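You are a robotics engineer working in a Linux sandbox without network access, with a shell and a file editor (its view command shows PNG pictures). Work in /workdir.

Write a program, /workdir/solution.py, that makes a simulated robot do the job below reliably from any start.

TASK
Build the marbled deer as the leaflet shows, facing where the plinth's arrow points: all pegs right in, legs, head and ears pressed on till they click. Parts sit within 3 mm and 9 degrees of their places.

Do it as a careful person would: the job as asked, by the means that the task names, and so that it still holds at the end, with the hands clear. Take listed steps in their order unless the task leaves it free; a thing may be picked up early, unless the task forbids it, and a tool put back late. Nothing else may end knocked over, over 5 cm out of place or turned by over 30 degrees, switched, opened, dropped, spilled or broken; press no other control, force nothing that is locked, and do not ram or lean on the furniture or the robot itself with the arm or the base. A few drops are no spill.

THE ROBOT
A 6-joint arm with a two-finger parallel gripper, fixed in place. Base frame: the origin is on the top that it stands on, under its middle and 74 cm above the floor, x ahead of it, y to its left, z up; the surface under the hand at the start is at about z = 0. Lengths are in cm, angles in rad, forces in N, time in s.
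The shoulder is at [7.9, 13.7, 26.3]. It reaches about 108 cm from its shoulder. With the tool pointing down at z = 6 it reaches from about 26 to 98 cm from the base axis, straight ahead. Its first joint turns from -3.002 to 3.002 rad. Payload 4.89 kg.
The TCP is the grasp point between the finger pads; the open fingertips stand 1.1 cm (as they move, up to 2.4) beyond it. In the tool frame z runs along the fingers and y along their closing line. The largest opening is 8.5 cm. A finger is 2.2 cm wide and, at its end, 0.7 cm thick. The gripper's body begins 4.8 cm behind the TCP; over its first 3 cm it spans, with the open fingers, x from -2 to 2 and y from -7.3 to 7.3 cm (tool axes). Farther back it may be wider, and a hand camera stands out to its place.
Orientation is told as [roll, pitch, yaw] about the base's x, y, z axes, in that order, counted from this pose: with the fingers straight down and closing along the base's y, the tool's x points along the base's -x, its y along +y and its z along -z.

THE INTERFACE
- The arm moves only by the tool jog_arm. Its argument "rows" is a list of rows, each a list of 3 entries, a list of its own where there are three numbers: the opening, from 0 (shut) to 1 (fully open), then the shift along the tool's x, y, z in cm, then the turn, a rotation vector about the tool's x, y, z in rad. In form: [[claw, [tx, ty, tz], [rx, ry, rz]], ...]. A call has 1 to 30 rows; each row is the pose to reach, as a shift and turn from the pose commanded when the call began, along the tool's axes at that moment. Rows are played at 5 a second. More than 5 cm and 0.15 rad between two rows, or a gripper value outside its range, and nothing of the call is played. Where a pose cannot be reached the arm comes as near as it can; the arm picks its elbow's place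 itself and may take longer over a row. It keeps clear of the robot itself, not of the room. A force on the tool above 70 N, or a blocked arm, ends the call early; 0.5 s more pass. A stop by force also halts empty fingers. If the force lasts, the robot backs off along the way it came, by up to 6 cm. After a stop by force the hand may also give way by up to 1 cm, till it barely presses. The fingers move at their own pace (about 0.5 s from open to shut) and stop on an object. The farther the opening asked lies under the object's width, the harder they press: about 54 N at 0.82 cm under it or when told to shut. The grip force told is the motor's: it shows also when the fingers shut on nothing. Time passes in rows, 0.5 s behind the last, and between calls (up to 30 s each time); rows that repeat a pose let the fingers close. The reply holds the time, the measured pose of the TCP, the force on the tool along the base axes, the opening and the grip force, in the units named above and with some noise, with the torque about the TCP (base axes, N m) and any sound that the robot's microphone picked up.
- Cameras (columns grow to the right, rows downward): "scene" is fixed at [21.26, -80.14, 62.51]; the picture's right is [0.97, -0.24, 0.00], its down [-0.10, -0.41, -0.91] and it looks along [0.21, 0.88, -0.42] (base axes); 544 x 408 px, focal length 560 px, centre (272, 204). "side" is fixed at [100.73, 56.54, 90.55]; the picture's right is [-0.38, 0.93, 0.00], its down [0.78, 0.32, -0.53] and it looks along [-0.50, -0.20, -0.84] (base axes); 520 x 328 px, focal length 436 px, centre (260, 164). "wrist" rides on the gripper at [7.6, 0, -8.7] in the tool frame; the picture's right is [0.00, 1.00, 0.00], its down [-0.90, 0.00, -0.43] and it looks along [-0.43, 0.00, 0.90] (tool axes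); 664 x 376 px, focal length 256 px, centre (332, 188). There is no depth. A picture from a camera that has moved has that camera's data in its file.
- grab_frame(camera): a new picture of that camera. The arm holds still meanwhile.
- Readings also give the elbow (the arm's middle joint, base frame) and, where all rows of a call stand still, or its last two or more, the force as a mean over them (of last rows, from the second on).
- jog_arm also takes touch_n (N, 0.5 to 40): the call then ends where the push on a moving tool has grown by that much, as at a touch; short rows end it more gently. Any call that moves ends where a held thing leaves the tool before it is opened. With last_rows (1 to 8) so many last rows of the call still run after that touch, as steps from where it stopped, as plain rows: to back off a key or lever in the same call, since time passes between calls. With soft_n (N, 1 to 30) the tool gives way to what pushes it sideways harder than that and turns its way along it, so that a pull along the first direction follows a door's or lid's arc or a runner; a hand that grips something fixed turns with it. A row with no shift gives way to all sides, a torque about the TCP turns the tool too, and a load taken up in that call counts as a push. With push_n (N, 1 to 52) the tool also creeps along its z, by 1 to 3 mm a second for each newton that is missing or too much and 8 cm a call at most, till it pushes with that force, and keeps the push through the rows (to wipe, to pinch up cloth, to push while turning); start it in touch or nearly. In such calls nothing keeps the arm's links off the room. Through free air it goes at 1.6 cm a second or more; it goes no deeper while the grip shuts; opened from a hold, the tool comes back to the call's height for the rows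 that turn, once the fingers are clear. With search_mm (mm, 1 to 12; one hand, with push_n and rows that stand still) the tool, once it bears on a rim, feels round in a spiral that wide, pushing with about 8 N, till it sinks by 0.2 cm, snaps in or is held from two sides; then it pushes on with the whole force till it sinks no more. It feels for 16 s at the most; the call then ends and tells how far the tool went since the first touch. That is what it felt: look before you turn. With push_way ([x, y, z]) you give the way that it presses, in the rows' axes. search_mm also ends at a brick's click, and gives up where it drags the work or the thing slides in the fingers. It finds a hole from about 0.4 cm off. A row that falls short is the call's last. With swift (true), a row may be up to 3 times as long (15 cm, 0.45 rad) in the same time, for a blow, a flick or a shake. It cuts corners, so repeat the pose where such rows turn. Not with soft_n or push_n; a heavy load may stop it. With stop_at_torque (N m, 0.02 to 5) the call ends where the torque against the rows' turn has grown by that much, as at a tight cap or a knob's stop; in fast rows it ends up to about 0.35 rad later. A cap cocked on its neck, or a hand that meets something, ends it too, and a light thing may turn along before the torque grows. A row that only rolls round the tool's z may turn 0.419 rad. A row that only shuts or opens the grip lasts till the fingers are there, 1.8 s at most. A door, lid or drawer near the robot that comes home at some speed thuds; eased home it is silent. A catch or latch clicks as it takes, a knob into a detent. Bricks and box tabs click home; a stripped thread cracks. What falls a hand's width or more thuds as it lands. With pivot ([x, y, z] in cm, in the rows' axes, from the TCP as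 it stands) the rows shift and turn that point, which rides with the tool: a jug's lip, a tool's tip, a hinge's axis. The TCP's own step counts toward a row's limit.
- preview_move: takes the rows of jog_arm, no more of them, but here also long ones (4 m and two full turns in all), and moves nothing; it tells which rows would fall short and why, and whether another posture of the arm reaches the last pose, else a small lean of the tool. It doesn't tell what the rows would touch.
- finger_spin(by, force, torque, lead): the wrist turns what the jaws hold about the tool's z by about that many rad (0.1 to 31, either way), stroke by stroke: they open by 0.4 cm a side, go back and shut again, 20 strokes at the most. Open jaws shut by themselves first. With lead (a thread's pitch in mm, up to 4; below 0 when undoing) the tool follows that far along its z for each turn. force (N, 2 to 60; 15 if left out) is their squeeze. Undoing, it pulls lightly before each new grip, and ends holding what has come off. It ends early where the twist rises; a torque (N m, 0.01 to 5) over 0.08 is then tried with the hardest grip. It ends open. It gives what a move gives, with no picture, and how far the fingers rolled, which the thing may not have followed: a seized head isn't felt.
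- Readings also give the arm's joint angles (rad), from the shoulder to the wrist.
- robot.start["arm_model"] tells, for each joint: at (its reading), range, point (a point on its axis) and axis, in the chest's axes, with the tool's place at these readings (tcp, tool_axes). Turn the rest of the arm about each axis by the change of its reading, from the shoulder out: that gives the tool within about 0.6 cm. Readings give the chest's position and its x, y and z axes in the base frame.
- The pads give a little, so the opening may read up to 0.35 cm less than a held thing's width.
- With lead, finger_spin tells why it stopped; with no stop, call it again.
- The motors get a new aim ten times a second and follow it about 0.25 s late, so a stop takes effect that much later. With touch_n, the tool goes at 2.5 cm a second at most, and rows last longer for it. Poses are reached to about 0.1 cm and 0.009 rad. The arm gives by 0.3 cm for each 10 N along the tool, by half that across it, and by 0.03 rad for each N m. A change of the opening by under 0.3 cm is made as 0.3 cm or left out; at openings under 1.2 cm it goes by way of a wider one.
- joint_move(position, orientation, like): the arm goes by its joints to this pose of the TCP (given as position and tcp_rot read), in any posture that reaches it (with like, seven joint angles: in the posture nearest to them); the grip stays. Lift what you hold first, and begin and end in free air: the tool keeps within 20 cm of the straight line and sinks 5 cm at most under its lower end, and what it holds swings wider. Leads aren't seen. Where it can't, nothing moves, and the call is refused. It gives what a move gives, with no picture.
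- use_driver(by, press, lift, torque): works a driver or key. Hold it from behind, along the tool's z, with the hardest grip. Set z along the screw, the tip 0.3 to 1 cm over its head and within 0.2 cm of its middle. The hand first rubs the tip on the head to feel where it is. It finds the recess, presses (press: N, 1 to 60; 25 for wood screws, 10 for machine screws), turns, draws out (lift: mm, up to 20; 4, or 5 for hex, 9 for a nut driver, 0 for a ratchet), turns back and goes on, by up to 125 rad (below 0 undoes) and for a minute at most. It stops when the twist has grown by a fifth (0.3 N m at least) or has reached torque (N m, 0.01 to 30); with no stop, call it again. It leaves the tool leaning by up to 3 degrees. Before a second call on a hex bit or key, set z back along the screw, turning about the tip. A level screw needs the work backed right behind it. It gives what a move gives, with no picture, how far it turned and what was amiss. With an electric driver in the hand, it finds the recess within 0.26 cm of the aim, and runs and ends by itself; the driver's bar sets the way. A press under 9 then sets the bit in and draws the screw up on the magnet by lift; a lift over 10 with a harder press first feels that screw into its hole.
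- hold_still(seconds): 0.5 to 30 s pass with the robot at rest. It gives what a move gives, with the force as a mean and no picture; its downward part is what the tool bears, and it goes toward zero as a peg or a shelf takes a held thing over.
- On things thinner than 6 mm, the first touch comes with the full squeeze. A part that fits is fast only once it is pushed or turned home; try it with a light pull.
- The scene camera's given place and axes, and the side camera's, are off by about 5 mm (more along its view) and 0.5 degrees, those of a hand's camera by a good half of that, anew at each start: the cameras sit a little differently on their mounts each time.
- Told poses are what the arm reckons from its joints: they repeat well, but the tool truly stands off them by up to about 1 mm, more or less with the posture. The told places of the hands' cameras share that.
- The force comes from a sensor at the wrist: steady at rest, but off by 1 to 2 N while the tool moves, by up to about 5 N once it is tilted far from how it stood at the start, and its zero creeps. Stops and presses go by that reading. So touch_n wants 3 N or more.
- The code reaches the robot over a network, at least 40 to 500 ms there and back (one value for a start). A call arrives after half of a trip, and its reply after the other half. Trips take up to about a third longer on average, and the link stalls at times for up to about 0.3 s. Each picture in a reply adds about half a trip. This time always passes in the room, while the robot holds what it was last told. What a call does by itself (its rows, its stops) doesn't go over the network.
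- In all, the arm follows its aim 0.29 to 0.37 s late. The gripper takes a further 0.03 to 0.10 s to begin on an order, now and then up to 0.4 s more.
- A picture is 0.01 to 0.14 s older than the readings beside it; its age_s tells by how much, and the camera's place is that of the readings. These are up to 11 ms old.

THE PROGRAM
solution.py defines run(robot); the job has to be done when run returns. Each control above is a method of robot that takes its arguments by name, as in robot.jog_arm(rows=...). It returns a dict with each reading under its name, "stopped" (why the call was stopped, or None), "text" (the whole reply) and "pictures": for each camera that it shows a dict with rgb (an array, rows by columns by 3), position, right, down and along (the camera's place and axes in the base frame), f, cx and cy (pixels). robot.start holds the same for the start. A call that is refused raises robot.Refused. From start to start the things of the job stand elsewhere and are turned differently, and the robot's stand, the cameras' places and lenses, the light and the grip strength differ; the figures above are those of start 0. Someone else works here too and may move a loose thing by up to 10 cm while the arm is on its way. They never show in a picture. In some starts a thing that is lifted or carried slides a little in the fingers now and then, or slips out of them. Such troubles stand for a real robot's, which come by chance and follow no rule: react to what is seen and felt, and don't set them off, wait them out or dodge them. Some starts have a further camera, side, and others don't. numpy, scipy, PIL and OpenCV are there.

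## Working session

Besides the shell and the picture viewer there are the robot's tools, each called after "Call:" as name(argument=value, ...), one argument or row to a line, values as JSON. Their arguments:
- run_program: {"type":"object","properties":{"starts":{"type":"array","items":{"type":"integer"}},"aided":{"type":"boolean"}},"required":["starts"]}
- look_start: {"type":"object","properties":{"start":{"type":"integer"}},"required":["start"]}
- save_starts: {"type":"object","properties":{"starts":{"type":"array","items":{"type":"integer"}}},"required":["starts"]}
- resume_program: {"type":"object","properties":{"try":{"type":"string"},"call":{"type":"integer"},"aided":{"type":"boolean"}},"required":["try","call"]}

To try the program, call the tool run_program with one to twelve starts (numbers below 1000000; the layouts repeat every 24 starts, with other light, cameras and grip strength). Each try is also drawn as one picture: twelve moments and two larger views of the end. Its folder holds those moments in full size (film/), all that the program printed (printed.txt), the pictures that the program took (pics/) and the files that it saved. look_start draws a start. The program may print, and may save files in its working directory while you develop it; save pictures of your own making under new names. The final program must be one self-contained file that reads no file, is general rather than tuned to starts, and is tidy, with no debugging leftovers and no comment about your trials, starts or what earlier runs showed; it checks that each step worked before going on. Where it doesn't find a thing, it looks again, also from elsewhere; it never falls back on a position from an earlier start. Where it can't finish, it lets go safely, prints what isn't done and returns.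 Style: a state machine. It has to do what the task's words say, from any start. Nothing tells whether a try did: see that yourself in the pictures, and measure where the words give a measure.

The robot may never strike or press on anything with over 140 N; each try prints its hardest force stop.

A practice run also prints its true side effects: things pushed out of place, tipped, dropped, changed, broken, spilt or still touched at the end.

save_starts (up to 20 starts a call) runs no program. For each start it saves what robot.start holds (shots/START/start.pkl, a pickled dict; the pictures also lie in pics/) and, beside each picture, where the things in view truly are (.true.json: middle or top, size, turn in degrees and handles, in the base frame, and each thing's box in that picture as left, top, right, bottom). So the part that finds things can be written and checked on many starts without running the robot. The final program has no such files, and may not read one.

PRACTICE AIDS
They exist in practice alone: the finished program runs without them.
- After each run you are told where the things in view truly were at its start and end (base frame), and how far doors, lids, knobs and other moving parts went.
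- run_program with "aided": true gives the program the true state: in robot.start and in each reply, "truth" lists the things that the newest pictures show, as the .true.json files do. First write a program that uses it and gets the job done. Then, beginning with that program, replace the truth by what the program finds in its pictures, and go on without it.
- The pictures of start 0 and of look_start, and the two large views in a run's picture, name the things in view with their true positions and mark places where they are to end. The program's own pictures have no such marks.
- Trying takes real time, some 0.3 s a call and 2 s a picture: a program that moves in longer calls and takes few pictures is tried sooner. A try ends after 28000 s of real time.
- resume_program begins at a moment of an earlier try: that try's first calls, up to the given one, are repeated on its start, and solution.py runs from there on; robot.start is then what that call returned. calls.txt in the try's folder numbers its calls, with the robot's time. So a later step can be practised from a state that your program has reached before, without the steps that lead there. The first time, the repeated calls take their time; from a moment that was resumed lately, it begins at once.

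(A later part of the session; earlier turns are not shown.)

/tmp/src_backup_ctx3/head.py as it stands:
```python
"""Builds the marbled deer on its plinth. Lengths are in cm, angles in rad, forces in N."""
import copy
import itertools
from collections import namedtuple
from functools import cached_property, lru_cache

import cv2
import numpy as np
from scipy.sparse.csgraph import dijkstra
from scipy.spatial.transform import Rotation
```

```bash
cd /workdir/dev/src; cat head.py a_geometry.py b_parts.py
```

```text
"""Builds the marbled deer on its plinth. Lengths are in cm, angles in rad, forces in N."""
import contextlib
import copy
import itertools
from collections import Counter, namedtuple
from functools import cached_property, lru_cache

import cv2
import numpy as np
from scipy.sparse.csgraph import dijkstra
from scipy.spatial.transform import Rotation

# ---------------------------------------------------------------- frames

X, Y, Z = np.eye(3)


def unit(v):
    v = np.asarray(v, float)
    return v / np.linalg.norm(v, axis=-1, keepdims=True)


def turn(vector):
    return Rotation.from_rotvec(vector).as_matrix()


def frame(place=(0, 0, 0), axes=None):
    """A rigid transform, from a place and a rotation matrix or rotation vector."""
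    T = np.eye(4)
    T[:3, 3] = place
    if axes is not None:
        T[:3, :3] = axes if np.ndim(axes) == 2 else turn(axes)
    return T


def inverse(T):
    return frame(-T[:3, :3].T @ T[:3, 3], T[:3, :3].T)


def carry(T, points):
    return np.asarray(points, float) @ T[:3, :3].T + T[:3, 3]


def shifted(T, by):
    return frame(T[:3, 3] + by, T[:3, :3])


def twist(A, B):
    """Shift and rotation vector that lead from A to B, along A's axes."""
    D = inverse(A) @ B
    return np.r_[D[:3, 3], Rotation.from_matrix(D[:3, :3]).as_rotvec()]


def apart(A, B):
    """Distance and angle between two poses."""
    d = twist(A, B)
    return np.linalg.norm(d[:3]), np.linalg.norm(d[3:])


def heading(v):
    return np.arctan2(v[1], v[0])


# ---------------------------------------------------------------- convex solids

def directions(rings, around):
    up = np.linspace(-np.pi / 2, np.pi / 2, rings + 2)[1:-1, None]
    a = np.arange(around) * 2 * np.pi / around
    d = np.stack(np.broadcast_arrays(np.cos(up) * np.cos(a), np.cos(up) * np.sin(a), np.sin(up)), -1)
    return np.r_[d.reshape(-1, 3), [Z, -Z]]


BOX_FACES = np.r_[np.eye(3), -np.eye(3)]
ROUND_FACES = directions(7, 16)


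class Solid:
    """A convex piece of one colour: its points, the planes that bound it, and its sharp edges.

    A line is (start, end, normal, normal) and shows where both its faces look at the camera.
    """

    def __init__(self, points, colour, faces=ROUND_FACES, lines=()):
        self.points, self.colour, self.faces = np.asarray(points, float), colour, faces
        self.lines = np.asarray(lines, float).reshape(-1, 4, 3)
        self.offsets = (self.points @ faces.T).max(0)
        self.middle = (self.points.min(0) + self.points.max(0)) / 2
        self.radius = np.linalg.norm(self.points - self.middle, axis=1).max()

    def at(self, place=(0, 0, 0), axes=None):
        return self.moved(frame(place, axes))

    def moved(self, T):
        other = copy.copy(self)
        R = T[:3, :3]
        other.points, other.middle, other.faces = carry(T, self.points), carry(T, self.middle), self.faces @ R.T
        other.offsets = self.offsets + other.faces @ T[:3, 3]
        other.lines = self.lines @ R.T
        other.lines[:, :2] += T[:3, 3]
        return other

    def gap(self, points):
        """How far the points lie outside at least."""
        return (points @ self.faces.T - self.offsets).max(-1)

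    def entry(self, eye, rays, grow=0.0):
        """Where the lines eye + t * ray enter the solid (inf where they miss it)."""
        t = np.full(len(rays), np.inf)
        to = self.middle - eye
        along = rays @ to
        near = to @ to - np.maximum(along, 0) ** 2 / (rays ** 2).sum(1) < (self.radius + 2 * grow) ** 2
        if near.any():
            rate = rays[near] @ self.faces.T
            rate[np.abs(rate) < 1e-9] = 1e-9
            meet = (self.offsets + grow - self.faces @ eye) / rate
            first = np.where(rate < 0, meet, -np.inf).max(1)
            last = np.where(rate > 0, meet, np.inf).min(1)
            t[near] = np.where((first < last) & (last > 0), first, np.inf)
        return t


def ring(a, b, z, n=40):
    angle = np.arange(n) * 2 * np.pi / n
    return np.c_[a * np.cos(angle), b * np.sin(angle), np.full(n, float(z))]


def rim(points, normal):
    """The lines round a flat face of a rounded solid; the points run anticlockwise seen from +z."""
    ahead = np.roll(points, -1, 0)
    out = unit(np.cross(ahead - points, Z))
    return np.stack([points, ahead, out, np.broadcast_to(normal, out.shape)], 1)


def lathe(levels, colour, n=40, rims=()):
    """A solid through level ellipses (a, b, z); rims names the ends (0, -1) that have a sharp edge."""
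    rings = [ring(a, b, z, n) for a, b, z in levels]
    lines = [rim(rings[i], Z if i else -Z) for i in rims]
    return Solid(np.concatenate(rings), colour, lines=np.concatenate(lines) if lines else ())


def blob(a, b, c, colour, power=2.0, low=-1.0, high=1.0, n=40, rims=()):
    """An ellipsoid with a fuller profile along z, cut off at the shares low and high of c."""
    ends = np.arcsin(np.sign([low, high]) * np.minimum(np.abs([low, high]), 1) ** (power / 2))
    angle = np.linspace(*ends, n // 2 + 1)
    level = np.sign(angle) * np.abs(np.sin(angle)) ** (2 / power)
    width = np.abs(np.cos(angle)) ** (2 / power)
    return lathe(np.c_[a * width, b * width, c * level], colour, n, rims)


def rod(start, end, radius, colour):
    ball = directions(9, 16) * radius
    z = unit(np.subtract(end, start))
    x = unit(np.cross(Y if abs(z[1]) < 0.9 else X, z))
    length = np.linalg.norm(np.subtract(end, start))
    points = np.r_[ball[ball[:, 2] < 1e-6], ball[ball[:, 2] > -1e-6] + length * Z]
    return Solid(points, colour).at(start, np.c_[x, np.cross(z, x), z])


def square(half, z=0.0, other=None):
    other = half if other is None else other
    return np.array([[half, -other, z], [half, other, z], [-half, other, z], [-half, -other, z]], float)


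def box(low, high, colour):
    corners = np.array(np.meshgrid(*zip(low, high))).reshape(3, -1).T
    return Solid(corners, colour, BOX_FACES)


def peg(half, length, colour, chamfer=0.1, root=0.5):
    """A square peg along +z with a chamfered tip; it begins a little below z = 0."""
    foot, neck, tip = square(half, -root), square(half, length - chamfer), square(half - chamfer, length)
    side = [X, Y, -X, -Y]
    lines = [[foot[i], neck[i], side[i], side[i - 1]] for i in range(4)]
    return Solid(np.r_[foot, neck, tip], colour, BOX_FACES, lines)


class Mark:
    """A closed outline on a surface: a socket's mouth or a coloured patch."""

    def __init__(self, points, normal, colour):
        self.points, self.normal, self.colour = np.asarray(points, float), unit(normal), colour

    def moved(self, T):
        return Mark(carry(T, self.points), T[:3, :3] @ self.normal, self.colour)


class Shape:
    """Solids and marks that move as one."""

    def __init__(self, solids=(), marks=()):
        self.solids, self.marks = list(solids), list(marks)

    def __add__(self, other):
        return Shape(self.solids + other.solids, self.marks + other.marks)

    def moved(self, T):
        return Shape([s.moved(T) for s in self.solids], [m.moved(T) for m in self.marks])

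    @cached_property
    def points(self):
        return np.concatenate([s.points for s in self.solids])

    @cached_property
    def middle(self):
        return (self.points.min(0) + self.points.max(0)) / 2

    @cached_property
    def radius(self):
        return np.linalg.norm(self.points - self.middle, axis=1).max()


def first_hit(solids, eye, rays, grow=0.0):
    t = np.full(len(rays), np.inf)
    for solid in solids:
        t = np.minimum(t, solid.entry(eye, rays, grow))
    return t
# ---------------------------------------------------------------- the parts
# Each is modelled as it stands in the deer: z up, its front toward -y.

def side_socket(size, middle, level, half, way):
    """The mouth of a level socket in a blob of this size (a, b, c, power) whose middle is at that height."""
    a, b, c, power = size
    across, deep = (a, b) if way[1] else (b, a)
    points = []
    for u, v in half * np.array([(1, -1), (1, 0), (1, 1), (0, 1), (-1, 1), (-1, 0), (-1, -1), (0, -1)]):
        full = (1 - abs((level + v - middle) / c) ** power) ** (2 / power)
        points.append(way * deep * np.sqrt(full - (u / across) ** 2) + np.cross(Z, way) * u + Z * (level + v))
    return Mark(points, way, "hole")


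def soft_cylinder(radius, low, high, colour, edge=0.06):
    small = radius - edge
    return lathe([(small, small, low), (radius, radius, low + edge), (radius, radius, high - edge), (small, small, high)], colour, 24)


def plinth_shape():
    disc = lathe([(6.49, 6.49, 0), (6.49, 6.49, 1.26), (6.11, 6.11, 1.64)], "black", 64)
    pegs = [peg(0.45, 1.56, "black", root=0).at((side * 2.1, 0, 1.64)) for side in (-1, 1)]
    return Shape([disc] + pegs, [Mark([[0, -5.94, 1.66], [1.34, -3.98, 1.66], [-1.34, -3.98, 1.66]], Z, "pink")])


def leg_shape():
    shin = blob(1.806, 2.013, 2.8, "blue", 4.24, -0.739, 0.822, rims=(0, -1)).at((0, 0, 2.07))
    pin = lathe([(0.5, 0.5, 4.37), (0.5, 0.5, 5.66), (0.4, 0.4, 5.76)], "white", 20)
    toes = [blob(0.76, 1.0, 0.7, "black", 4.7, -0.92, n=24).at((side * 0.68, -1.96, 0.645)) for side in (-1, 1)]
    return Shape([shin, pin] + toes, [Mark(square(0.464), -Z, "hole")])


def body_shape():
    size, middle = (4.11, 2.81, 4.0, 2.756), 2.88
    belly = ring(1.51, 1.243, 0, 16)
    belly = np.c_[belly[:, 0], -2.81 * np.sqrt(1 - (belly[:, 0] / 4.11) ** 2 - np.abs(belly[:, 1] / 4.0) ** 2.756), belly[:, 1] + 2.91]
    trunk = blob(*size[:3], "pink", size[3], -middle / size[2], n=48).at((0, 0, middle))
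    sockets = [side_socket(size, middle, 2.19, 0.46, Y)] + [side_socket(size, middle, 4.29, 0.46, way) for way in (X, -X)]
    return Shape([trunk, peg(0.605, 2.55, "white").at((0, 0, 6.6))], sockets + [Mark(belly, -Y, "white")])


def head_shape():
    size, middle = (4.505, 2.9, 3.52, 2.77), 3.16
    solids = [blob(*size[:3], "pink", size[3], -middle / size[2], n=48).at((0, 0, middle))]
    marks = [side_socket(size, middle, 2.4, 0.46, -Y)]
    for side in (-1, 1):
        for x, z in ((3.2, 6.515), (1.25, 6.77)):
            solids.append(soft_cylinder(0.835, z - 1.8, z, "pink", 0.08).at((side * x, 0, 0)))
            marks.append(Mark(square(0.364, z) + side * x * X, Z, "hole"))
        solids.append(blob(0.38, 0.295, 0.487, "black", n=16).at((side * 1.88, -2.523, 4.28)))
    return Shape(solids, marks)


def arm_shape():
    return Shape([blob(1.15, 1.293, 2.47, "blue", 2.97).at((0, 0, 2.783)),
                  peg(0.455, 1.556, "white").at((-1.1, 0, 3.973), -Y * np.pi / 2),
                  blob(0.885, 1.05, 0.776, "black", 3.13, -0.856, n=24).at((0, 0, 0.664))])


def muzzle_shape():
    return Shape([blob(1.796, 1.11, 1.356, "white", 2.87, -0.86).at((0, 0, 1.165)),
                  peg(0.455, 1.63, "white").at((0, 1.0, 1.17), -X * np.pi / 2),
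                  blob(0.634, 0.372, 0.441, "black", n=24).at((0, -1.012, 1.567))])


def tail_shape():
    return Shape([blob(1.104, 1.259, 1.16, "white", 2.465, -0.673).at((0, 0, 0.781)),
                  peg(0.455, 1.64, "white").at((0, -1.1, 0.973), X * np.pi / 2)])


def collar_shape():
    lens = lathe([(radius, radius, z) for radius, z in ((2.1, 0), (2.49, 0.19), (2.49, 0.66), (1.8, 0.79), (0.8, 0.89))], "teal", 48)
    disc = Solid(lens.points, "teal", lines=rim(ring(2.49, 2.49, 0.66, 48), Z))
    bell = blob(0.568, 0.568, 0.568, "gold", low=-0.95, n=24).at((0, -2.906, 0.547))
    return Shape([disc, bell], [Mark(square(0.615, 0.89), Z, "gap"), Mark(square(0.615), -Z, "gap")])


def leaf_frame(side):
    return frame((side * 1.195, 0, 1.715), side * 0.73 * Y)


def ear_shape(side):
    leaf = leaf_frame(side)
    patch = ring(0.537, 1.28, 0, 16)
    return Shape([blob(1.055, 0.61, 1.99, "blue").moved(leaf), peg(0.356, 1.13, "white", root=0).at(axes=X * np.pi),
                  soft_cylinder(0.653, 0, 0.68, "blue"), blob(0.6, 0.22, 1.35, "white", n=24).at((0, -0.45, 0.12)).moved(leaf)],
                 [Mark(np.c_[patch[:, 0], np.full(16, -0.515), patch[:, 1] + 0.25], -Y, "white").moved(leaf)])


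def antler_shape():
    rods = [((0, 0.55), (0, 2.97), 0.482), ((0, 2.97), (1.217, 5.64), 0.492),
            ((0.05, 3.368), (2.018, 4.126), 0.409), ((0.643, 4.02), (-0.283, 5.642), 0.412)]
    solids = [rod((a[0], 0, a[1]), (b[0], 0, b[1]), radius, "gold") for a, b, radius in rods]
    return Shape([solids[0], peg(0.356, 1.2, "white", root=0).at(axes=X * np.pi), soft_cylinder(0.68, 0, 0.5, "gold")] + solids[1:])


def block_shape():
    rails = [Solid(box((-12, front, 0), (12, back, top), "wood").points, "wood", BOX_FACES,
                   rim(np.array([[12, front, top], [12, back, top], [-12, back, top], [-12, front, top]]), Z))
             for front, back, top in ((-5.19, -1.19, 2.36), (1.32, 5.32, 1.96))]
    return Shape(rails + [box((-12, -1.5, 0), (12, 1.6, 0.4), "wood")], [Mark(ring(1.372, 1.372, 2.36, 24) + (side * 6, -3.19, 0), Z, "hole") for side in (-1, 1)])


def leaflet_shape():
    profile = [(-9.84, 0), (5.3, 26.1), (5.6, 25.9), (-9.3, 0)]
    faces = np.r_[BOX_FACES, [unit([0, -1, 0.58]), unit([0, 1, -0.58])]]
    return Shape([Solid([(x, y, z) for x in (-21, 21) for y, z in profile], "white", faces)])


SHAPES = {"plinth": plinth_shape(), "leg": leg_shape(), "body": body_shape(), "head": head_shape(), "arm": arm_shape(),
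          "muzzle": muzzle_shape(), "tail": tail_shape(), "collar": collar_shape(), "left ear": ear_shape(1),
          "right ear": ear_shape(-1), "antler": antler_shape(), "block": block_shape(), "leaflet": leaflet_shape()}

# A step puts a part of that kind at its seat on the part of an earlier step. It goes in along way
# (the part's axes), for depth cm from where peg and socket meet; some parts click at the end.
Step = namedtuple("Step", "name kind onto seat way depth clicks")
HALF_TURN = Z * np.pi
STEPS = [
    Step("left leg", "leg", "plinth", frame((2.1, 0, 1.64)), -Z, 1.56, True),
    Step("right leg", "leg", "plinth", frame((-2.1, 0, 1.64)), -Z, 1.56, True),
    Step("body", "body", "plinth", frame((0, 0, 6.03)), -Z, 1.39, False),
    Step("left arm", "arm", "body", frame((5.15, 0, 0.317)), -X, 1.55, False),
    Step("right arm", "arm", "body", frame((-5.15, 0, 0.317), HALF_TURN), -X, 1.55, False),
    Step("tail", "tail", "body", frame((0, 4.0, 1.217)), -Y, 1.55, False),
    Step("collar", "collar", "body", frame((0, 0, 6.65)), -Z, 2.5, False),
    Step("head", "head", "body", frame((0, 0, 7.5)), -Z, 1.65, True),
    Step("left ear", "left ear", "head", frame((3.2, 0, 6.515)), -Z, 1.13, True),
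    Step("right ear", "right ear", "head", frame((-3.2, 0, 6.515)), -Z, 1.13, True),
    Step("left antler", "antler", "head", frame((1.25, 0, 6.77)), -Z, 1.2, False),
    Step("right antler", "antler", "head", frame((-1.25, 0, 6.77), HALF_TURN), -Z, 1.2, False),
    Step("muzzle", "muzzle", "head", frame((0, -4.08, 1.23)), Y, 1.45, False),
]
```

```bash
cd /workdir/dev/src; cat l_builder.py
```

```text
# ---------------------------------------------------------------- the builder

IN_HAND = np.array([0.1, 0.03, 0.1, 0.04, 0.1, 0.08])
SLID_IN_HAND = np.array([0.4, 0.05, 0.4, 0.12, 0.3, 0.15])
ARM_ERROR = np.array([0.08, 0.08, 0.06, 0.003, 0.003, 0.004])
PLAY_IN_FIT = np.array([0.06, 0.06, 0.05, 0.015, 0.015, 0.03])
LOOSE_IN_FIT = np.array([0.3, 0.3, 0.3, 0.1, 0.1, 0.1])
ARM_GIVE = 0.015
MOST_TROUBLES, MOST_GRIPS = 12, 12


class Builder(Scout):
    """The state machine: each state does one thing, checks it, and returns the next state."""

    def __init__(self, robot):
        super().__init__(robot)
        self.ready = self.engaged = False
        self.step = self.part = self.grasp = self.seat = self.stop = self.focus = None
        self.options, self.views, self.failed, self.unsure = [], [], [], set()
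        self.troubles, self.grips, self.presses = Counter(), Counter(), Counter()
        self.aims = self.reviews = self.clicks_at_grip = 0

    def run(self, state):
        while state is not None:
            try:
                state = state()
            except Exception as trouble:
                name = self.step.name if self.step else "survey"
                print(f"{name}: {trouble}")
                log("TROUBLE", state.__name__, trouble if isinstance(trouble, Trouble) else _tb.format_exc()[-600:])
                self.troubles[name] += 1
                state = None if state == self.finish else self.recover if self.troubles[name] < MOST_TROUBLES else self.finish
        left = [step.name for step in STEPS if step.name not in self.table.built or step.name in self.unsure]
        print("Not done: " + ", ".join(left) if left else "The deer is built.")

    # ------------------------------------------------------------ states

    def survey(self):
        table = self.table
        views = self.find_fixtures()
        around = self.calibrate(21, [])
        self.focus = table.plinth[:3, 3]
        self.search(views + around, self.focus, 0.45)
        if table.missing(0):
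            self.look_again(self.focus, 0.3)
        self.wary = False
        self.calibrate(16, around)
        self.ready = True
        return self.choose

    def choose(self):
        """Takes up the next step of the leaflet, and the part that is to go in."""
        table = self.table
        step = next((step for step in STEPS if step.name not in table.built), None)
        if step is None:
            return self.review
        keep(self, step.name)
        if step is not self.step:
            self.step, self.failed = step, []
            log("=====", step.name, round(_time.time() - _STATE['t0']))
        if self.grips[step.name] >= MOST_GRIPS:
            return self.finish
        parts = [part for part in table.like(step.kind) if part.kind == step.kind or part.score < 1 or self.troubles[step.name] % 3 == 2]
        if not parts:
            raise Trouble(f"the {step.kind} is not in sight")
        parts.sort(key=lambda part: (part.kind != step.kind, part.snags, np.linalg.norm(part.place - table.plinth[:3, 3])))
        self.part = parts[0]
        return self.examine

    def examine(self):
        self.focus = self.part.place
        self.views = self.inspect(self.part)
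        return self.plan if self.part.kind == self.step.kind else self.choose

    def plan(self):
        """Finds a grasp that takes the part straight to its seat, or else to a place to take it anew."""
        part, step, table = self.part, self.step, self.table
        solids, level = table.solids(part), underside(part.kind, part.pose)
        for spare in (False, True):
            options = [grasp._replace(cost=grasp.cost + 2 * sum(alike(grasp, other) for other in self.failed))
                       for grasp in grasps(part.kind) if spare or grasp.cost < SPARE]
            to_pick = pick_costs(options, shifted(part.pose, -Z * level * (level < 0.25)), solids)
            to_seat = seat_costs(options, table.seat(step), step, solids)
            self.options, self.stop = ranked(options, own_costs(options) + to_pick + to_seat), None
            direct = self.options[0].cost if self.options else np.inf
            if direct < 5 + part.stopovers:
                return self.pick
        cost, pose, firsts = stopover(part, options, to_pick, to_seat, table.free_spots(part), solids)
        log("stopover", direct, cost, pose is not None and pose[2].round(2))
        if cost + 2 * part.stopovers < direct:
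            self.options, self.stop = firsts, pose
        return self.pick if self.options and (len(self.failed) < 3 or direct < 4) else self.nudge

    def nudge(self):
        """Pushes a part that can't be grasped as it lies to where there is more room."""
        hand, part, table = self.hand, self.part, self.table
        self.grips[self.step.name] += 1
        part.snags += 1
        for pose, shift in itertools.islice(shoves(part, table.solids(part), table.plinth[:3, 3]), 6):
            if self.travel(pose @ frame(-Z * 4), SHOVE_WIDTH):
                break
        else:
            raise Trouble(f"the {part.kind} can be neither grasped nor pushed as it lies")
        log("nudge", shift, lean(pose))
        hand.settle(pose @ frame(-Z * 4))
        self.engaged, start = True, pose[:3, 3]
        if not hand.feel((pose - hand.aim)[:3, 3], 5, 0.25) or apart(hand.pose, pose)[0] < 0.3:
            hand.feel(shift, 8, 0.4)
            part.pose = shifted(part.pose, unit(shift) * max((hand.pose[:3, 3] - start) @ unit(shift) - 1.0, 0))
            hand.move(shifted(hand.aim, -0.3 * unit(shift)))
        self.withdraw()
        part.score, self.failed = 0.0, []
        return self.examine

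    def pick(self):
        hand = self.hand
        self.part.snags += 1
        self.grip(self.part, self.options, self.table.solids(self.part))
        self.table.things.remove(self.part)
        hand.move(shifted(hand.aim, Z * 3), 0.5)
        self.views = [self.look()]
        self.find_in_hand(self.views)
        self.aims = 0
        return self.aim if self.stop is None else self.set_down

    def set_down(self):
        hand, part = self.hand, self.part
        self.carry_to(shifted(self.stop @ inverse(self.held.pose), Z * 2.5))
        self.find_in_hand([self.look()])
        hand.settle(shifted(self.stop @ inverse(self.held.pose), Z * 0.5))
        hand.feel(-Z * 0.7, 3.5, 0.06)
        part.pose, part.score, part.snags, part.stopovers = hand.pose @ self.held.pose, 0.0, 0, part.stopovers + 1
        self.table.things.append(part)
        self.let_go()
        self.failed = []
        return self.examine

    def aim(self):
        """Brings the part before its seat, and measures the part and the seat from there."""
        hand, step, table = self.hand, self.step, self.table
        self.seat = table.seat(step)
        self.carry_to(self.hand_at(step.depth + 2.0))
        views = []
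        before = hand.aim
        for pose in self.seat_viewpoints():
            hand.go(straight(hand.aim, before) + straight(before, pose))
            views.append(self.look())
        self.find_in_hand(views[-1:])
        self.find_seat(views)
        hand.go(straight(hand.aim, before) + straight(before, self.hand_at(step.depth + 2.0)))
        hand.settle(self.hand_at(step.depth + 0.5))
        views.append(self.look())
        self.find_in_hand(views[-1:])
        self.find_seat(views)
        if clearance(self.hand_at(0), hand_balls(hand.width), table.solids())[0] < -0.25:
            raise Trouble(f"the {step.kind} sits so in the fingers that they would be in the way")
        return self.insert

    def insert(self):
        hand, step = self.hand, self.step
        hand.settle(self.hand_at(step.depth + 0.3))
        if not self.slide_in():
            self.aims += 1
            hand.move(shifted(hand.aim, self.way() * (self.short_of() - step.depth - 2.0)), 0.3)
            if self.aims < 3:
                return self.aim
            raise Trouble(f"the {step.name} does not go in")
        self.unsure.add(step.name)
        self.table.built[step.name] = self.table.built[step.onto] @ step.seat
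        return self.push_home

    def push_home(self):
        """Presses a part that clicks until it does, and lets go."""
        hand, step = self.hand, self.step
        before = self.clicks_at_grip
        for force in (20, 30, 38, 45, 52) if step.clicks else ():
            if hand.clicks == before:
                hand.push(self.way(), force, 12)
                log("push", force, self.short_of())
        if hand.clicks > before or not step.clicks:
            self.unsure.discard(step.name)
        self.let_go()
        return self.check

    def check(self):
        """Measures how the part sits."""
        step, table = self.step, self.table
        place, views = carry(table.seat(step), SHAPES[step.kind].middle), [self.look()]
        screens = table.surroundings() + table.deer_solids(step.name)
        for slant in (0.5, 0.6, 0.3):
            views.append(self.look_at(place, 14 + SHAPES[step.kind].radius, views, slant, screens))
            result = self.measure(step, views)
            if result.score > SURE and self.sits_well(step, result):
                break
        return self.settle_up(step, result) or self.choose

    def press(self):
        """Takes hold of a part that is not right in, and pushes it home."""
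        step, table = self.step, self.table
        self.presses[step.name] += 1
        self.seat = table.seat(step)
        part, solids = Thing(step.kind, table.plinth @ table.built[step.name]), table.surroundings() + table.deer_solids(step.name)
        options = grasps(step.kind)
        costs = own_costs(options) + sum(seat_costs(options, pose, step, solids, False) for pose in (part.pose, self.seat))
        self.grip(part, ranked(options, costs), solids)
        self.slide_in()
        return self.push_home

    def review(self):
        """Looks at the deer from all sides, and goes back to any part that has shifted."""
        table, views = self.table, []
        self.reviews += 1
        for side in np.arange(4) * np.pi / 2 + np.pi / 4:
            towards = table.plinth[:3, :3] @ turn(Z * side) @ unit([1, 0, -0.6])
            with contextlib.suppress(NoWay):
                views.append(self.look_at(carry(table.plinth, 13 * Z), 25, views, 0.7, table.surroundings(), towards))
        for step in STEPS:
            if self.reviews < 4 and not step.clicks and all(other.onto != step.name for other in STEPS):
                result = self.measure(step, views)
                state = self.settle_up(step, result) if result.seen > 60 else None
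                if state:
                    self.step = step
                    return state
        return self.finish

    def recover(self):
        """Frees the hand after a trouble, and finds out how things lie now."""
        hand, table = self.hand, self.table
        if not self.ready:
            table.things = []
            return self.survey
        if self.grasp is not None:
            self.failed.append(self.grasp)
        if self.held is not None and hand.holds and self.step.name not in table.built:
            self.lay_aside()
        if self.held is not None:
            self.focus = hand.pose[:3, 3]
        if self.grasp is not None:
            self.let_go()
        if self.engaged:
            self.withdraw()
        self.look_again(self.focus, 0.45 if self.troubles[self.step.name] < 3 else 0.3)
        return self.check if self.step.name in table.built and self.step.name in self.unsure else self.choose

    def finish(self):
        """Leaves the hand empty, open and clear."""
        if self.held is not None and self.hand.holds:
            with contextlib.suppress(Trouble):
                self.lay_aside()
        if self.grasp is not None:
            self.let_go()
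        self.rise(38)

    # ------------------------------------------------------------ holding a part

    def grip(self, part, options, screens):
        """Closes the fingers on a part, with the first of these grasps that the hand can get to."""
        hand = self.hand
        self.grips[self.step.name] += 1
        for grasp in options[:12]:
            opening = min(grasp.width + PICK_PLAY, FULL_WIDTH)
            if self.travel(part.pose @ grasp.hand @ frame(-Z * 4), opening):
                break
        else:
            raise NoWay(f"there is no way to the {part.kind}")
        log("grasp", round(grasp.cost, 1), "width", grasp.width, "line", grasp.hand[:3, 1].round(1), "along", grasp.hand[:3, 2].round(1), "lean", lean(hand.aim))
        view = self.look()
        result = fit(part.shape, part.pose, [view], [0.1, 0.1, 0.02, 0.01, 0.01, 0.02], NEAR, screens)
        log("before grip", result.score, result.seen, twist(part.pose, result.pose)[:3])
        snap("pregrasp", [(view, part.shape, result.pose, screens)])
        if result.score < 0.4 and result.seen > 20:
            raise Trouble(f"the {part.kind} is no longer where it was")
        part.pose = result.pose
        goal = part.pose @ grasp.hand
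        hand.settle(goal @ frame(-Z * 4))
        self.grasp = grasp
        low = tip_height(goal, grasp.width) < 0.25
        goal = shifted(goal, Z * (0.25 - tip_height(goal, grasp.width)) * low)
        if hand.feel((goal - hand.aim)[:3, 3], 6, 0.25) and apart(hand.pose, goal)[0] > 0.2:
            raise Trouble(f"the fingers met something on their way round the {part.kind}")
        if low:
            hand.touch_down(grasp.width)
        self.clicks_at_grip = hand.clicks
        hand.set_opening(grasp.width - 1.0, gently=True)
        log("gripped", hand.width - grasp.width)
        if not -0.45 < hand.width - grasp.width < 0.25:
            raise Trouble(f"the fingers did not close on the {part.kind} as they should")
        inside = inverse(hand.pose) @ part.pose
        self.held = Thing(part.kind, shifted(inside, -Y * carry(inside, grasp.centre)[1]))

    def find_in_hand(self, views):
        """Measures how the part sits in the fingers, where it may have slid."""
        held, pivot = self.held, self.grasp.centre
        deer = self.table.deer([name for name in self.table.built if name != self.step.name]).moved(self.table.plinth)
        views = [view.bare.behind(deer.moved(inverse(view.holder)).solids) for view in views]
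        if not self.hand.holds:
            raise Trouble(f"the {held.kind} is no longer in the fingers")
        best = fit(held.shape, held.pose, views, IN_HAND, NEAR + FINE, pivot=pivot)
        if best.score < 0.88:
            moves = [frame(way * by) for way in (X, Z) for by in (-0.5, 0, 0.5)][1:] + [frame(axes=Y * by) for by in (-0.3, 0.3)]
            slid = max((fit(held.shape, move @ held.pose, views[-1:], SLID_IN_HAND, WIDE, pivot=pivot) for move in moves), key=lambda other: other.score)
            way = np.linalg.norm(carry(slid.pose, pivot) - carry(best.pose, pivot))
            best = slid if slid.score > best.score + (0.04 if best.score < 0.6 else min(0.06 + 0.3 * way, 0.16)) else best
        log("in hand", best.score, twist(frame(carry(held.pose, pivot)), frame(carry(best.pose, pivot), best.pose[:3, :3] @ held.pose[:3, :3].T)))
        snap("inhand", [(views[-1], held.shape, best.pose)])
        if best.score < DOUBTFUL:
            raise Trouble(f"the {held.kind} can't be made out in the fingers")
        held.pose = best.pose

    def carry_to(self, pose):
        if not self.travel(pose):
            raise NoWay(f"there is no way to carry the {self.held.kind}")

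    def lay_aside(self):
        """Lowers what the fingers hold onto a free place on the table."""
        hand = self.hand
        height = 2.5 + 2 * self.held.shape.radius
        poses = [upright(frame(spot, turn(Z * yaw) @ hand.aim[:3, :3]), height) for spot in self.table.free_spots() for yaw in (0, 1.6, -1.6)]
        if not any(self.travel(pose) for pose in poses):
            raise NoWay(f"there is no place to lay the {self.held.kind} aside")
        hand.feel(Z * (tip_reach(hand.width) + 0.2 - height), 4, 0.2)

    def let_go(self):
        hand = self.hand
        hand.set_opening(max(min(self.grasp.width + RELEASE_PLAY, FULL_WIDTH), hand.opening), gently=True)
        self.held = self.grasp = None
        self.withdraw()

    def withdraw(self):
        self.engaged = False
        self.hand.move(self.hand.aim @ frame(-Z * 4), 0.6)

    # ------------------------------------------------------------ fitting a part

    def way(self):
        return self.seat[:3, :3] @ self.step.way

    def hand_at(self, out):
        """The hand's pose with the held part so far out from its seat."""
        return shifted(self.seat, -self.way() * out) @ inverse(self.held.pose)

    def short_of(self):
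        """How far the held part still is from its seat."""
        return (self.hand_at(0) - self.hand.pose)[:3, 3] @ self.way()

    def seat_viewpoints(self):
        """Two poses a little to the sides of the hand's, from which the most shows of the deer round the seat."""
        table, here, view = self.table, self.hand.aim, self.views[-1]
        sides = [sign * here[:3, axis] for axis in (0, 1) for sign in (-1, 1)]
        poses = [shifted(here, side * far + Z * up) for side in sides for far in (3, 5.5) for up in (0.5, 3)]
        gaps = [clearance(straight(here, pose, 1.0), self.balls(), table.solids()).min() for pose in poses]
        poses = [pose for pose, gap in zip(poses, gaps) if gap > min(0.6, max(gaps) - 0.1)]
        middle, shown = carry(inverse(table.plinth) @ self.seat, self.held.shape.middle), []
        for pose in poses:
            edges = outline(table.deer(), table.plinth, view.moved(pose @ inverse(view.holder)), table.surroundings())
            shown.append(np.exp(-np.linalg.norm(edges.points - middle, axis=1) / 3).sum() + 1)
        first = poses[np.argmax(shown)]
        return first, poses[np.argmax([count * apart(pose, first)[0] for pose, count in zip(poses, shown)])]

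    def find_deer(self, views, without=None, screens=()):
        """The plinth's pose as the arm reckons it in these views."""
        table = self.table
        shape = table.deer([name for name in table.built if name != without])
        return fit(shape, table.plinth, views, ARM_ERROR, NEAR, table.surroundings() + list(screens), pivot=shape.middle)

    def find_seat(self, views):
        table, step = self.table, self.step
        whole = self.find_deer(views)
        log("deer", whole.score, whole.seen, twist(table.plinth, whole.pose))
        if whole.score < DOUBTFUL:
            raise Trouble("the deer is not as it should be")
        onto = whole.pose @ table.built[step.onto]
        if step.onto != "plinth":
            others = table.deer([name for name in table.built if name != step.onto]).moved(whole.pose).solids
            onto = fit(SHAPES[KINDS[step.onto]], onto, views, PLAY_IN_FIT, FINE, table.surroundings() + others).pose
        snap("seat", [(v, SHAPES[KINDS[step.onto]], onto, table.deer_solids(step.onto)) for v in views[-1:]])
        self.seat = onto @ step.seat

    def slide_in(self):
        """Feels the held part into its seat, or to where it is about to click; returns whether it got there."""
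        hand, step, way = self.hand, self.step, self.way()
        free, near = hand.rest(), 0.35 if step.clicks else 0.12
        for force in (4, 6, 8, 10, None, 12):
            if force is None and self.short_of() > step.depth - 0.4:
                hand.push(way, 20 if step.clicks else 9, 3, search_mm=3)
            elif force is not None:
                hand.feel(way * max((self.hand_at(-0.25) - hand.aim)[:3, 3] @ way, 0.1), force, 0.08)
            felt = hand.rest() - free
            log("touch", force, self.short_of(), felt @ self.seat[:3, :3])
            if self.short_of() < near or hand.clicks > self.clicks_at_grip:
                return True
            hand.move(shifted(hand.aim, np.clip(ARM_GIVE * (felt - way * (felt @ way)), -0.1, 0.1)))
        return self.short_of() < step.depth / 2

    def measure(self, step, views):
        """How a built part sits: its pose in the plinth's axes."""
        table, shape = self.table, SHAPES[step.kind]
        whole = self.find_deer(views, step.name, shape.moved(table.seat(step)).solids)
        seat = whole.pose @ table.built[step.onto] @ step.seat
        screens = table.surroundings() + table.deer([name for name in table.built if name != step.name]).moved(whole.pose).solids
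        best = fit(shape, seat, views, LOOSE_IN_FIT, NEAR + FINE, screens)
        for out in (0.5, 1.0, 1.5) if best.score < SURE else ():
            other = fit(shape, seat @ frame(-step.way * out), views, 2 * LOOSE_IN_FIT, WIDE, screens)
            best = other if other.score > best.score + 0.1 else best
        log("CHECK", step.name, best.score, best.seen, twist(seat, best.pose), "deer", whole.score)
        snap("check", [(v, shape, best.pose, screens) for v in views[-2:]])
        return best._replace(pose=inverse(whole.pose) @ best.pose)

    def sits_well(self, step, result):
        middle = frame(SHAPES[step.kind].middle)
        off = twist(self.table.built[step.onto] @ step.seat @ middle, result.pose @ middle)
        return -off[:3] @ step.way < 0.2 or step.clicks and step.name not in self.unsure

    def settle_up(self, step, result):
        """Notes how a part was found to sit; returns the state that puts it right, if it needs that."""
        table = self.table
        if result.score < DOUBTFUL - 0.1 and (step.name in self.unsure or not step.clicks):
            del table.built[step.name]
            self.step, self.focus = step, table.plinth[:3, 3]
            raise Trouble(f"the {step.name} is not in its place")
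        if result.score > DOUBTFUL:
            table.built[step.name] = result.pose
        if not self.sits_well(step, result):
            self.unsure.add(step.name)
        return self.press if step.name in self.unsure and self.presses[step.name] < 3 else None


def run(robot):
    builder = Builder(robot)
    builder.run(builder.survey)
```

```bash
cd /workdir/dev/src; cat c_edges.py d_fit.py f_hand.py
```

```text
# ---------------------------------------------------------------- pictures and edge fitting

def ramp(v, low, high):
    return np.clip((v - low) / (high - low), 0, 1)


def likeness(rgb, colour):
    """How much balanced pixels (the table is 1, 1, 1) look like a colour, from 0 to 1."""
    r, g, b = np.moveaxis(np.log(np.maximum(rgb, 0) + 0.06), -1, 0)
    light = rgb.mean(-1)
    if colour == "blue":
        return ramp(b - r, 0.12, 0.3) * ramp(g - r, -0.03, 0.06) * ramp(b - g, 0.0, 0.08)
    if colour == "pink":
        return ramp(r - g, 0.12, 0.28) * ramp(b - g, -0.1, 0.0) * ramp(r - b, 0.0, 0.08)
    if colour == "teal":
        return ramp(g - r, 0.25, 0.5) * ramp(g - b, -0.15, -0.03)
    if colour == "gold":
        return ramp(g - b, 0.45, 0.8) * ramp(r - g, 0.05, 0.18)
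    if colour == "wood":
        return ramp(r - b, 0.2, 0.35) * ramp(g - b, 0.1, 0.2) * ramp(r - g, 0.03, 0.1) * ramp(g - b, 0.9, 0.6)
    tint = np.maximum(np.abs(r - g), np.abs(b - g))
    if colour == "white":
        return ramp(tint, 0.3, 0.15) * ramp(light, 0.3, 0.6)
    if colour == "black":
        return ramp(light, 0.85, 0.5) * ramp(tint, 0.55, 0.35)
    return ramp(rgb[..., 1], 0.9, 0.5)


class Camera:
    """A camera's place on its holder, as told and as found."""

    def __init__(self, mount):
        self.told = self.mount = mount


class View:
    """A picture with the pose of what holds the camera, and the solids that stand in its way."""

    def __init__(self, picture, holder, camera, screens=()):
        rgb = picture["rgb"].astype(np.float32)
        some = rgb[::4, ::4].reshape(-1, 3)
        plain = (np.ptp(some, axis=1) < 0.35 * some.max(1)) & (some.mean(1) > 60)
        self.grey = np.median(some[plain], 0) if plain.sum() > 200 else np.full(3, 128, np.float32)
        self.rgb = rgb / self.grey
        self.f, self.centre = picture["f"], np.array([picture["cx"], picture["cy"]]) - 0.5
        self.size = np.array(rgb.shape[1::-1])
        self.holder, self.camera, self.screens = holder, camera, list(screens)

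    @property
    def pose(self):
        return self.holder @ self.camera.mount

    def behind(self, screens):
        other = copy.copy(self)
        other.screens = self.screens + list(screens)
        return other

    def moved(self, T):
        """The same picture, with the camera and its screens moved."""
        other = copy.copy(self)
        other.holder, other.screens = T @ self.holder, [solid.moved(T) for solid in self.screens]
        return other

    def pixels(self, local):
        return self.centre + self.f * local[..., :2] / np.maximum(local[..., 2:], 0.5)

    def project(self, points):
        return self.pixels(carry(inverse(self.pose), points))

    def rays(self, pixels):
        flat = (np.asarray(pixels, float) - self.centre) / self.f
        return np.concatenate([flat, np.ones_like(flat[..., :1])], -1) @ self.pose[:3, :3].T

    def on_level(self, pixels, z):
        eye, rays = self.pose[:3, 3], self.rays(pixels)
        return eye + rays * (z - eye[2]) / np.minimum(rays[..., 2:], -0.02)

    def inside(self, pixels, border=3):
        return ((pixels >= border) & (pixels <= self.size - 1 - border)).all(-1)

    def shows(self, points, screens=(), grow=0.0):
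        """Which of the points lie in the picture with nothing before them."""
        eye, flat = self.pose[:3, 3], np.reshape(points, (-1, 3))
        shown = self.inside(self.project(flat)) & ((flat - eye) @ self.pose[:3, 2] > 1)
        shown[shown] = first_hit(self.screens + list(screens), eye, flat[shown] - eye, grow) > 1
        return shown.reshape(np.shape(points)[:-1])

    def sample(self, pixels, image=None):
        where, image = np.asarray(pixels, np.float32), self.rgb if image is None else image
        got = cv2.remap(image, where.reshape(len(where), -1, 2), None, cv2.INTER_CUBIC, borderMode=cv2.BORDER_REPLICATE)
        return got.reshape(where.shape[:-1] + image.shape[2:])


Edges = namedtuple("Edges", "points pixels normals colours crease source")


def outline(shape, T, view, screens=(), spacing=2.0):
    """Points along the edges of a shape at pose T that the view should show."""
    to_camera = inverse(view.pose) @ T
    eye = inverse(to_camera)[:3, 3]
    pieces = []
    for i, solid in enumerate(shape.solids):
        local = carry(to_camera, solid.points)
        if local[:, 2].min() < 1.0:
            continue
        order = cv2.convexHull(view.pixels(local).astype(np.float32), returnPoints=False).ravel()
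        loop = solid.points[order]
        pieces.append((loop, np.roll(loop, -1, 0), solid.colour, i, False, 0, order))
        if len(solid.lines):
            sight = unit(eye - solid.lines[:, 0])[:, None]
            shown = np.flatnonzero(((solid.lines[:, 2:] * sight).sum(-1) > 0.15).all(1))
            if len(shown):
                pieces.append((solid.lines[shown, 0], solid.lines[shown, 1], solid.colour, i, True, 1, shown))
    for i, mark in enumerate(shape.marks):
        if unit(eye - mark.points.mean(0)) @ mark.normal > 0.3:
            order = np.arange(len(mark.points))
            if cv2.contourArea(view.pixels(carry(to_camera, mark.points)).astype(np.float32), True) < 0:
                order = order[::-1]
            loop = mark.points[order]
            pieces.append((loop, np.roll(loop, -1, 0), mark.colour, -1 - i, False, 2, order))
    found = []
    for start, end, colour, owner, crease, kind, order in pieces:
        step = view.pixels(carry(to_camera, end)) - view.pixels(carry(to_camera, start))
        length = np.linalg.norm(step, axis=1) + 1e-9
        total = np.cumsum(length)
        at = np.arange(spacing / 2, total[-1], max(spacing, total[-1] / 250))
        k = np.searchsorted(total, at)
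        share = 1 - (total[k] - at) / length[k]
        n = len(at)
        found.append((start[k] + (end[k] - start[k]) * share[:, None], step[k, ::-1] * [1, -1] / length[k, None],
                      np.full(n, colour, "U6"), np.full(n, owner), np.full(n, crease),
                      np.c_[np.full(n, kind), np.full(n, owner), order[k], np.roll(order, -1)[k], share]))
    if not found:
        return Edges(np.zeros((0, 3)), np.zeros((0, 2)), np.zeros((0, 2)), np.zeros(0, "U6"), np.zeros(0, bool), np.zeros((0, 5)))
    points, normals, colours, owners, crease, source = (np.concatenate(c) for c in zip(*found))
    pixels = view.pixels(carry(to_camera, points))
    keep = view.inside(pixels)
    rays = points - eye
    reach = np.linalg.norm(rays, axis=1)
    for i, solid in enumerate(shape.solids):
        depth = (1 - solid.entry(eye, rays)) * reach
        keep &= (owners == i) | (depth < np.where(owners < 0, 0.6, 0.0))
    world = carry(T, points)
    eye = view.pose[:3, 3]
    keep &= first_hit(list(screens) + view.screens, eye, world - eye, 0.12) > 1 - 0.15 / reach
    return Edges(points[keep], pixels[keep], normals[keep], colours[keep], crease[keep], source[keep])


CONTRAST = np.array([[0.3, 0.59, 0.11], [0.7, -0.7, 0.0], [-0.3, -0.3, 0.6]], np.float32).T


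def find_edges(view, edges, window):
    """For each edge point, the offset of the picture's edge along its normal, and how sure that is."""
    n = len(edges.pixels)
    if not n:
        return np.zeros(0), np.zeros(0)
    steps = np.arange(-2 * round(2 * window) - 6, 2 * round(2 * window) + 7) / 2
    along = edges.normals[:, ::-1] * [1, -1]
    line = edges.pixels[:, None] + steps[:, None] * edges.normals[:, None]
    rgb = sum(view.sample(line + side * along[:, None]) for side in (-0.8, 0, 0.8)) / 3
    change = (rgb[:, 4:-2] + rgb[:, 5:-1] / 2 - rgb[:, 2:-4] - rgb[:, 1:-5] / 2) @ CONTRAST / 2
    inner, outer = rgb[:, :-6], rgb[:, 6:]
    slope = np.linalg.norm(change, axis=-1)
    strength = slope / (0.25 + (inner + outer).mean(-1) / 2)
    fits = np.ones_like(strength)
    for colour in set(edges.colours):
        rows = (edges.colours == colour) & ~edges.crease
        fits[rows] = 0.15 + 0.85 * likeness(inner[rows], colour)
        if colour == "hole":
            fits[rows] *= change[rows, :, 0] > 0
        elif colour != "white":
            fits[rows] *= 1 - 0.5 * likeness(outer[rows], colour)
    offsets = steps[3:-3]
    peak = np.zeros_like(strength, bool)
    peak[:, 1:-1] = (slope[:, 1:-1] >= slope[:, :-2]) & (slope[:, 1:-1] > slope[:, 2:])
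    sure = peak * fits * strength ** 2 / (strength ** 2 + 0.035 ** 2)
    best = (sure * (0.1 + np.minimum(strength, 0.2)) * np.exp(-0.5 * (offsets / window) ** 2)).argmax(1)
    best = np.clip(best, 1, len(offsets) - 2)
    row = np.arange(n)
    before, here, after = (slope[row, best + k] for k in (-1, 0, 1))
    fine = np.clip((after - before) / np.maximum(2 * here - before - after, 1e-6) / 4, -0.25, 0.25)
    return offsets[best] + fine, sure[row, best] * np.where(edges.crease, 0.4, 1.0)


def pixel_gradient(view, local, normals):
    """How a point's pixel moves along the normal as the point moves along the camera's axes."""
    flat = (normals * local[:, :2]).sum(1, keepdims=True) / local[:, 2:]
    return np.c_[normals, -flat] * view.f / local[:, 2:]
Fit = namedtuple("Fit", "pose score spread seen")
WIDE, NEAR, FINE = (8, 6, 4, 3, 2, 1.5, 1, 1), (4, 3, 2, 1.5, 1, 1), (2, 1.5, 1, 1)
EDGE_NOISE, VIEW_NOISE = 1.0, 0.015
MOUNT_ERROR = np.array([0.2, 0.2, 0.3, 0.004, 0.004, 0.004])


def weights(offsets, sure, window):
    return sure / (1 + (offsets / (0.3 + 0.4 * window)) ** 2) ** 2 / EDGE_NOISE ** 2


def drop_unknowns(H, g, spreads):
    """Takes the last unknowns, which have these spreads about zero, out of normal equations."""
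    n = len(g) - len(spreads)
    gain = H[:n, n:] @ np.linalg.inv(H[n:, n:] + np.diag(1 / np.square(spreads)))
    return H[:n, :n] - gain @ H[n:, :n], g[:n] - gain @ g[n:]


def fit(shape, start, views, spread, windows=NEAR, screens=(), axes=np.eye(3), prior=None, pivot=None, spacing=2.0):
    """The pose at which the shape's edges lie best on those of the pictures.

    spread tells how far it may be from prior: three shifts of the pivot and three turns, along axes.
    The score is the share of the edges that the pictures bear out.
    """
    prior = start if prior is None else prior
    pivot = shape.middle if pivot is None else pivot
    T, hold = start, 1 / np.square(spread)
    for window in windows:
        centre = carry(T, pivot)
        H, g, hits, seen = np.zeros((7, 7)), np.zeros(7), 0.0, 0.0
        for view in views:
            edges = outline(shape, T, view, screens, spacing * (1.5 if window > 2 else 1))
            if len(edges.points) < 4:
                continue
            offsets, sure = find_edges(view, edges, window)
            world, pose = carry(T, edges.points), view.pose
            slope = pixel_gradient(view, carry(inverse(pose), world), edges.normals) @ pose[:3, :3].T
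            swell = np.where(edges.crease, 0.0, 1.0)
            J = np.c_[slope @ axes, np.cross(world - centre, slope) @ axes, swell, slope]
            w = weights(offsets, sure, window)
            dH, dg = drop_unknowns(J.T @ (J * w[:, None]), J.T @ (w * offsets), [VIEW_NOISE if len(views) > 1 else 1e-4] * 3)
            H, g = H + dH, g + dg
            hits += (ramp(sure, 0.1, 0.4) * ramp(np.abs(offsets), 1.5, 0.7))[~edges.crease].sum()
            seen += swell.sum()
        H, g = drop_unknowns(H, g, [0.15])
        back = np.r_[(carry(prior, pivot) - centre) @ axes, Rotation.from_matrix(prior[:3, :3] @ T[:3, :3].T).as_rotvec() @ axes]
        H = H + np.diag(hold)
        change = np.linalg.solve(H, g + hold * back)
        R = turn(axes @ change[3:])
        T = frame(centre + axes @ change[:3] - R @ centre, R) @ T
    return Fit(T, hits / max(seen, 1), np.sqrt(np.diag(np.linalg.inv(H))), seen)


def calibrate(camera, targets, windows):
    """Finds the camera's true place on the hand. targets: [shape, pose, views, spread of the pose]."""
    for window in windows:
        H = np.diag(1 / np.square(MOUNT_ERROR))
        g, back = H @ twist(camera.mount, camera.told), []
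        for shape, T, views, spread in targets:
            A, b = np.zeros((12, 12)), np.zeros(12)
            for view in views:
                edges = outline(shape, T, view)
                offsets, sure = find_edges(view, edges, window)
                C = inverse(view.pose) @ T
                local = carry(C, edges.points)
                slope = pixel_gradient(view, local, edges.normals)
                own = slope @ C[:3, :3]
                J = np.c_[-slope, -np.cross(local, slope), own, np.cross(edges.points, own), slope]
                w = weights(offsets, sure, window)
                dA, db = drop_unknowns(J.T @ (J * w[:, None]), J.T @ (w * offsets), [VIEW_NOISE] * 3)
                A, b = A + dA, b + db
            dH, dg = drop_unknowns(A, b, spread)
            H, g = H + dH, g + dg
            back.append((A[6:, 6:] + np.diag(1 / np.square(spread)), A[6:, :6], b[6:]))
        change = np.linalg.solve(H, g)
        camera.mount = camera.mount @ frame(change[:3], change[3:])
        for target, (own, mixed, b) in zip(targets, back):
            step = np.linalg.solve(own, b - mixed @ change)
            target[1] = target[1] @ frame(step[:3], step[3:])
# ---------------------------------------------------------------- driving the robot

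class Trouble(Exception):
    """A step did not go as planned."""


class NoWay(Trouble):
    """The hand can't get to a pose; it has not moved."""


def tool_pose(reading):
    return frame(reading["position"], Rotation.from_euler("xyz", reading["tcp_rot"]).as_matrix() @ HAND_DOWN)


def camera_pose(picture):
    u, _, v = np.linalg.svd(np.c_[picture["right"], picture["down"], picture["along"]])
    return frame(picture["position"], u @ v)


class Hand:
    """The robot's controls, in terms of hand poses in the base frame."""

    def __init__(self, robot):
        self.robot, self.reading = robot, robot.start
        self.pose = self.aim = tool_pose(robot.start)
        self.camera = Camera(inverse(self.pose) @ camera_pose(robot.start["pictures"]["wrist"]))
        self.fixed_cameras = [name for name in robot.start["pictures"] if name != "wrist"]
        self.opening = FULL_WIDTH
        self.clicks = 0

    @property
    def width(self):
        return float(np.clip(self.reading["width"], 0, FULL_WIDTH))

    @property
    def holds(self):
        return self.width > self.opening + 0.3

    def note(self, reading):
        self.reading, self.pose = reading, tool_pose(reading)
        heard = reading["text"].partition("heard:")[2]
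        self.clicks += "snap" in heard or "click" in heard

    def play(self, poses, rest=0, **options):
        """Goes through the poses and rests at the last; returns why it stopped early, or None."""
        poses = list(poses) + [poses[-1]] * rest
        while poses:
            rows, last = [], np.zeros(6)
            while poses and len(rows) < 30 and np.linalg.norm(last[3:]) < 1.5:
                goal = twist(self.aim, poses[0])
                n = int(np.ceil(max(np.linalg.norm(goal[:3] - last[:3]) / 4.8, np.linalg.norm(goal[3:] - last[3:]) / 0.145, 1e-6)))
                last = last + (goal - last) / n
                rows.append([self.opening / FULL_WIDTH, last[:3].tolist(), last[3:].tolist()])
                poses = poses[n == 1:]
            self.note(self.robot.jog_arm(rows=rows, **options))
            stopped = self.reading["stopped"] or ("out of reach" if "out of reach" in self.reading["text"] else None)
            if stopped and "on the row's line" in stopped:
                way = self.aim[:3, :3] @ unit(last[:3])
                self.aim = shifted(self.aim, way * ((self.pose - self.aim)[:3, 3] @ way))
            elif stopped or "push_n" in options:
                self.aim = self.pose
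            else:
                self.aim = self.aim @ frame(last[:3], last[3:])
            if stopped and "left the tool" in stopped:
                raise Trouble("the part slipped out of the fingers")
            if stopped:
                return stopped
        return None

    def go(self, poses):
        """A move through free air."""
        stopped = self.play(poses)
        if stopped:
            raise Trouble(f"a move was cut short: {stopped}")
        if apart(self.aim, self.pose)[0] > 0.3:
            self.aim = self.pose

    def move(self, T, pace=2.0):
        self.go(straight(self.aim, T, pace))

    def settle(self, T, pace=1.0):
        """Goes to T and takes out what the arm falls short of it."""
        self.move(T, pace)
        distance, angle = apart(self.pose, T)
        if distance > 0.08 or angle > 0.012:
            self.go([T @ inverse(self.pose) @ self.aim])

    def feel(self, shift, force, pace):
        """Moves straight by the shift until it meets that force; returns whether it did."""
        return self.play(straight(self.aim, shifted(self.aim, shift), pace), touch_n=force) is not None

    def touch_down(self, width):
        """Lowers the open fingers to the table, and lifts them by as much as they swing forward in closing to that width."""
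        self.feel(-Z * (tip_height(self.pose, self.width) + 0.2), 3, 0.06)
        log("touched down", tip_height(self.pose, self.width))
        swing = tip_height(self.pose, self.width) - tip_height(self.pose, width)
        self.move(shifted(self.aim, Z * (self.pose[2, 3] - self.aim[2, 3] + max(swing, 0) + 0.02)))

    def push(self, way, force, rows, **options):
        """Presses along a way with that force."""
        self.play([self.aim], rest=rows, push_n=force, push_way=(way @ self.aim[:3, :3]).tolist(), **options)

    def rest(self):
        """The force on the tool as it stands still."""
        self.play([self.aim], rest=2)
        return np.array(self.reading.get("mean force", self.reading["force"]))

    def set_opening(self, width, gently=False):
        width = float(np.clip(width, 0, FULL_WIDTH))
        if gently:
            steps = np.linspace(self.opening, width, int(abs(width - self.opening) / 0.35) + 2)[1:]
            self.note(self.robot.jog_arm(rows=[[w / FULL_WIDTH, [0, 0, 0], [0, 0, 0]] for w in steps[-28:]]))
        self.opening = width
        self.play([self.aim], rest=1)

    def look(self):
        picture = self.robot.grab_frame(camera="wrist")["pictures"]["wrist"]
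        self.pose = camera_pose(picture) @ inverse(self.camera.told)
        view = View(picture, self.pose, self.camera, [solid.moved(self.pose) for solid in finger_screens(self.width)])
        view.bare = view.moved(inverse(self.pose))
        return view

    def look_from(self, name):
        picture = self.robot.grab_frame(camera=name)["pictures"][name]
        return View(picture, camera_pose(picture), Camera(np.eye(4)), arm_screens(self.pose))
```

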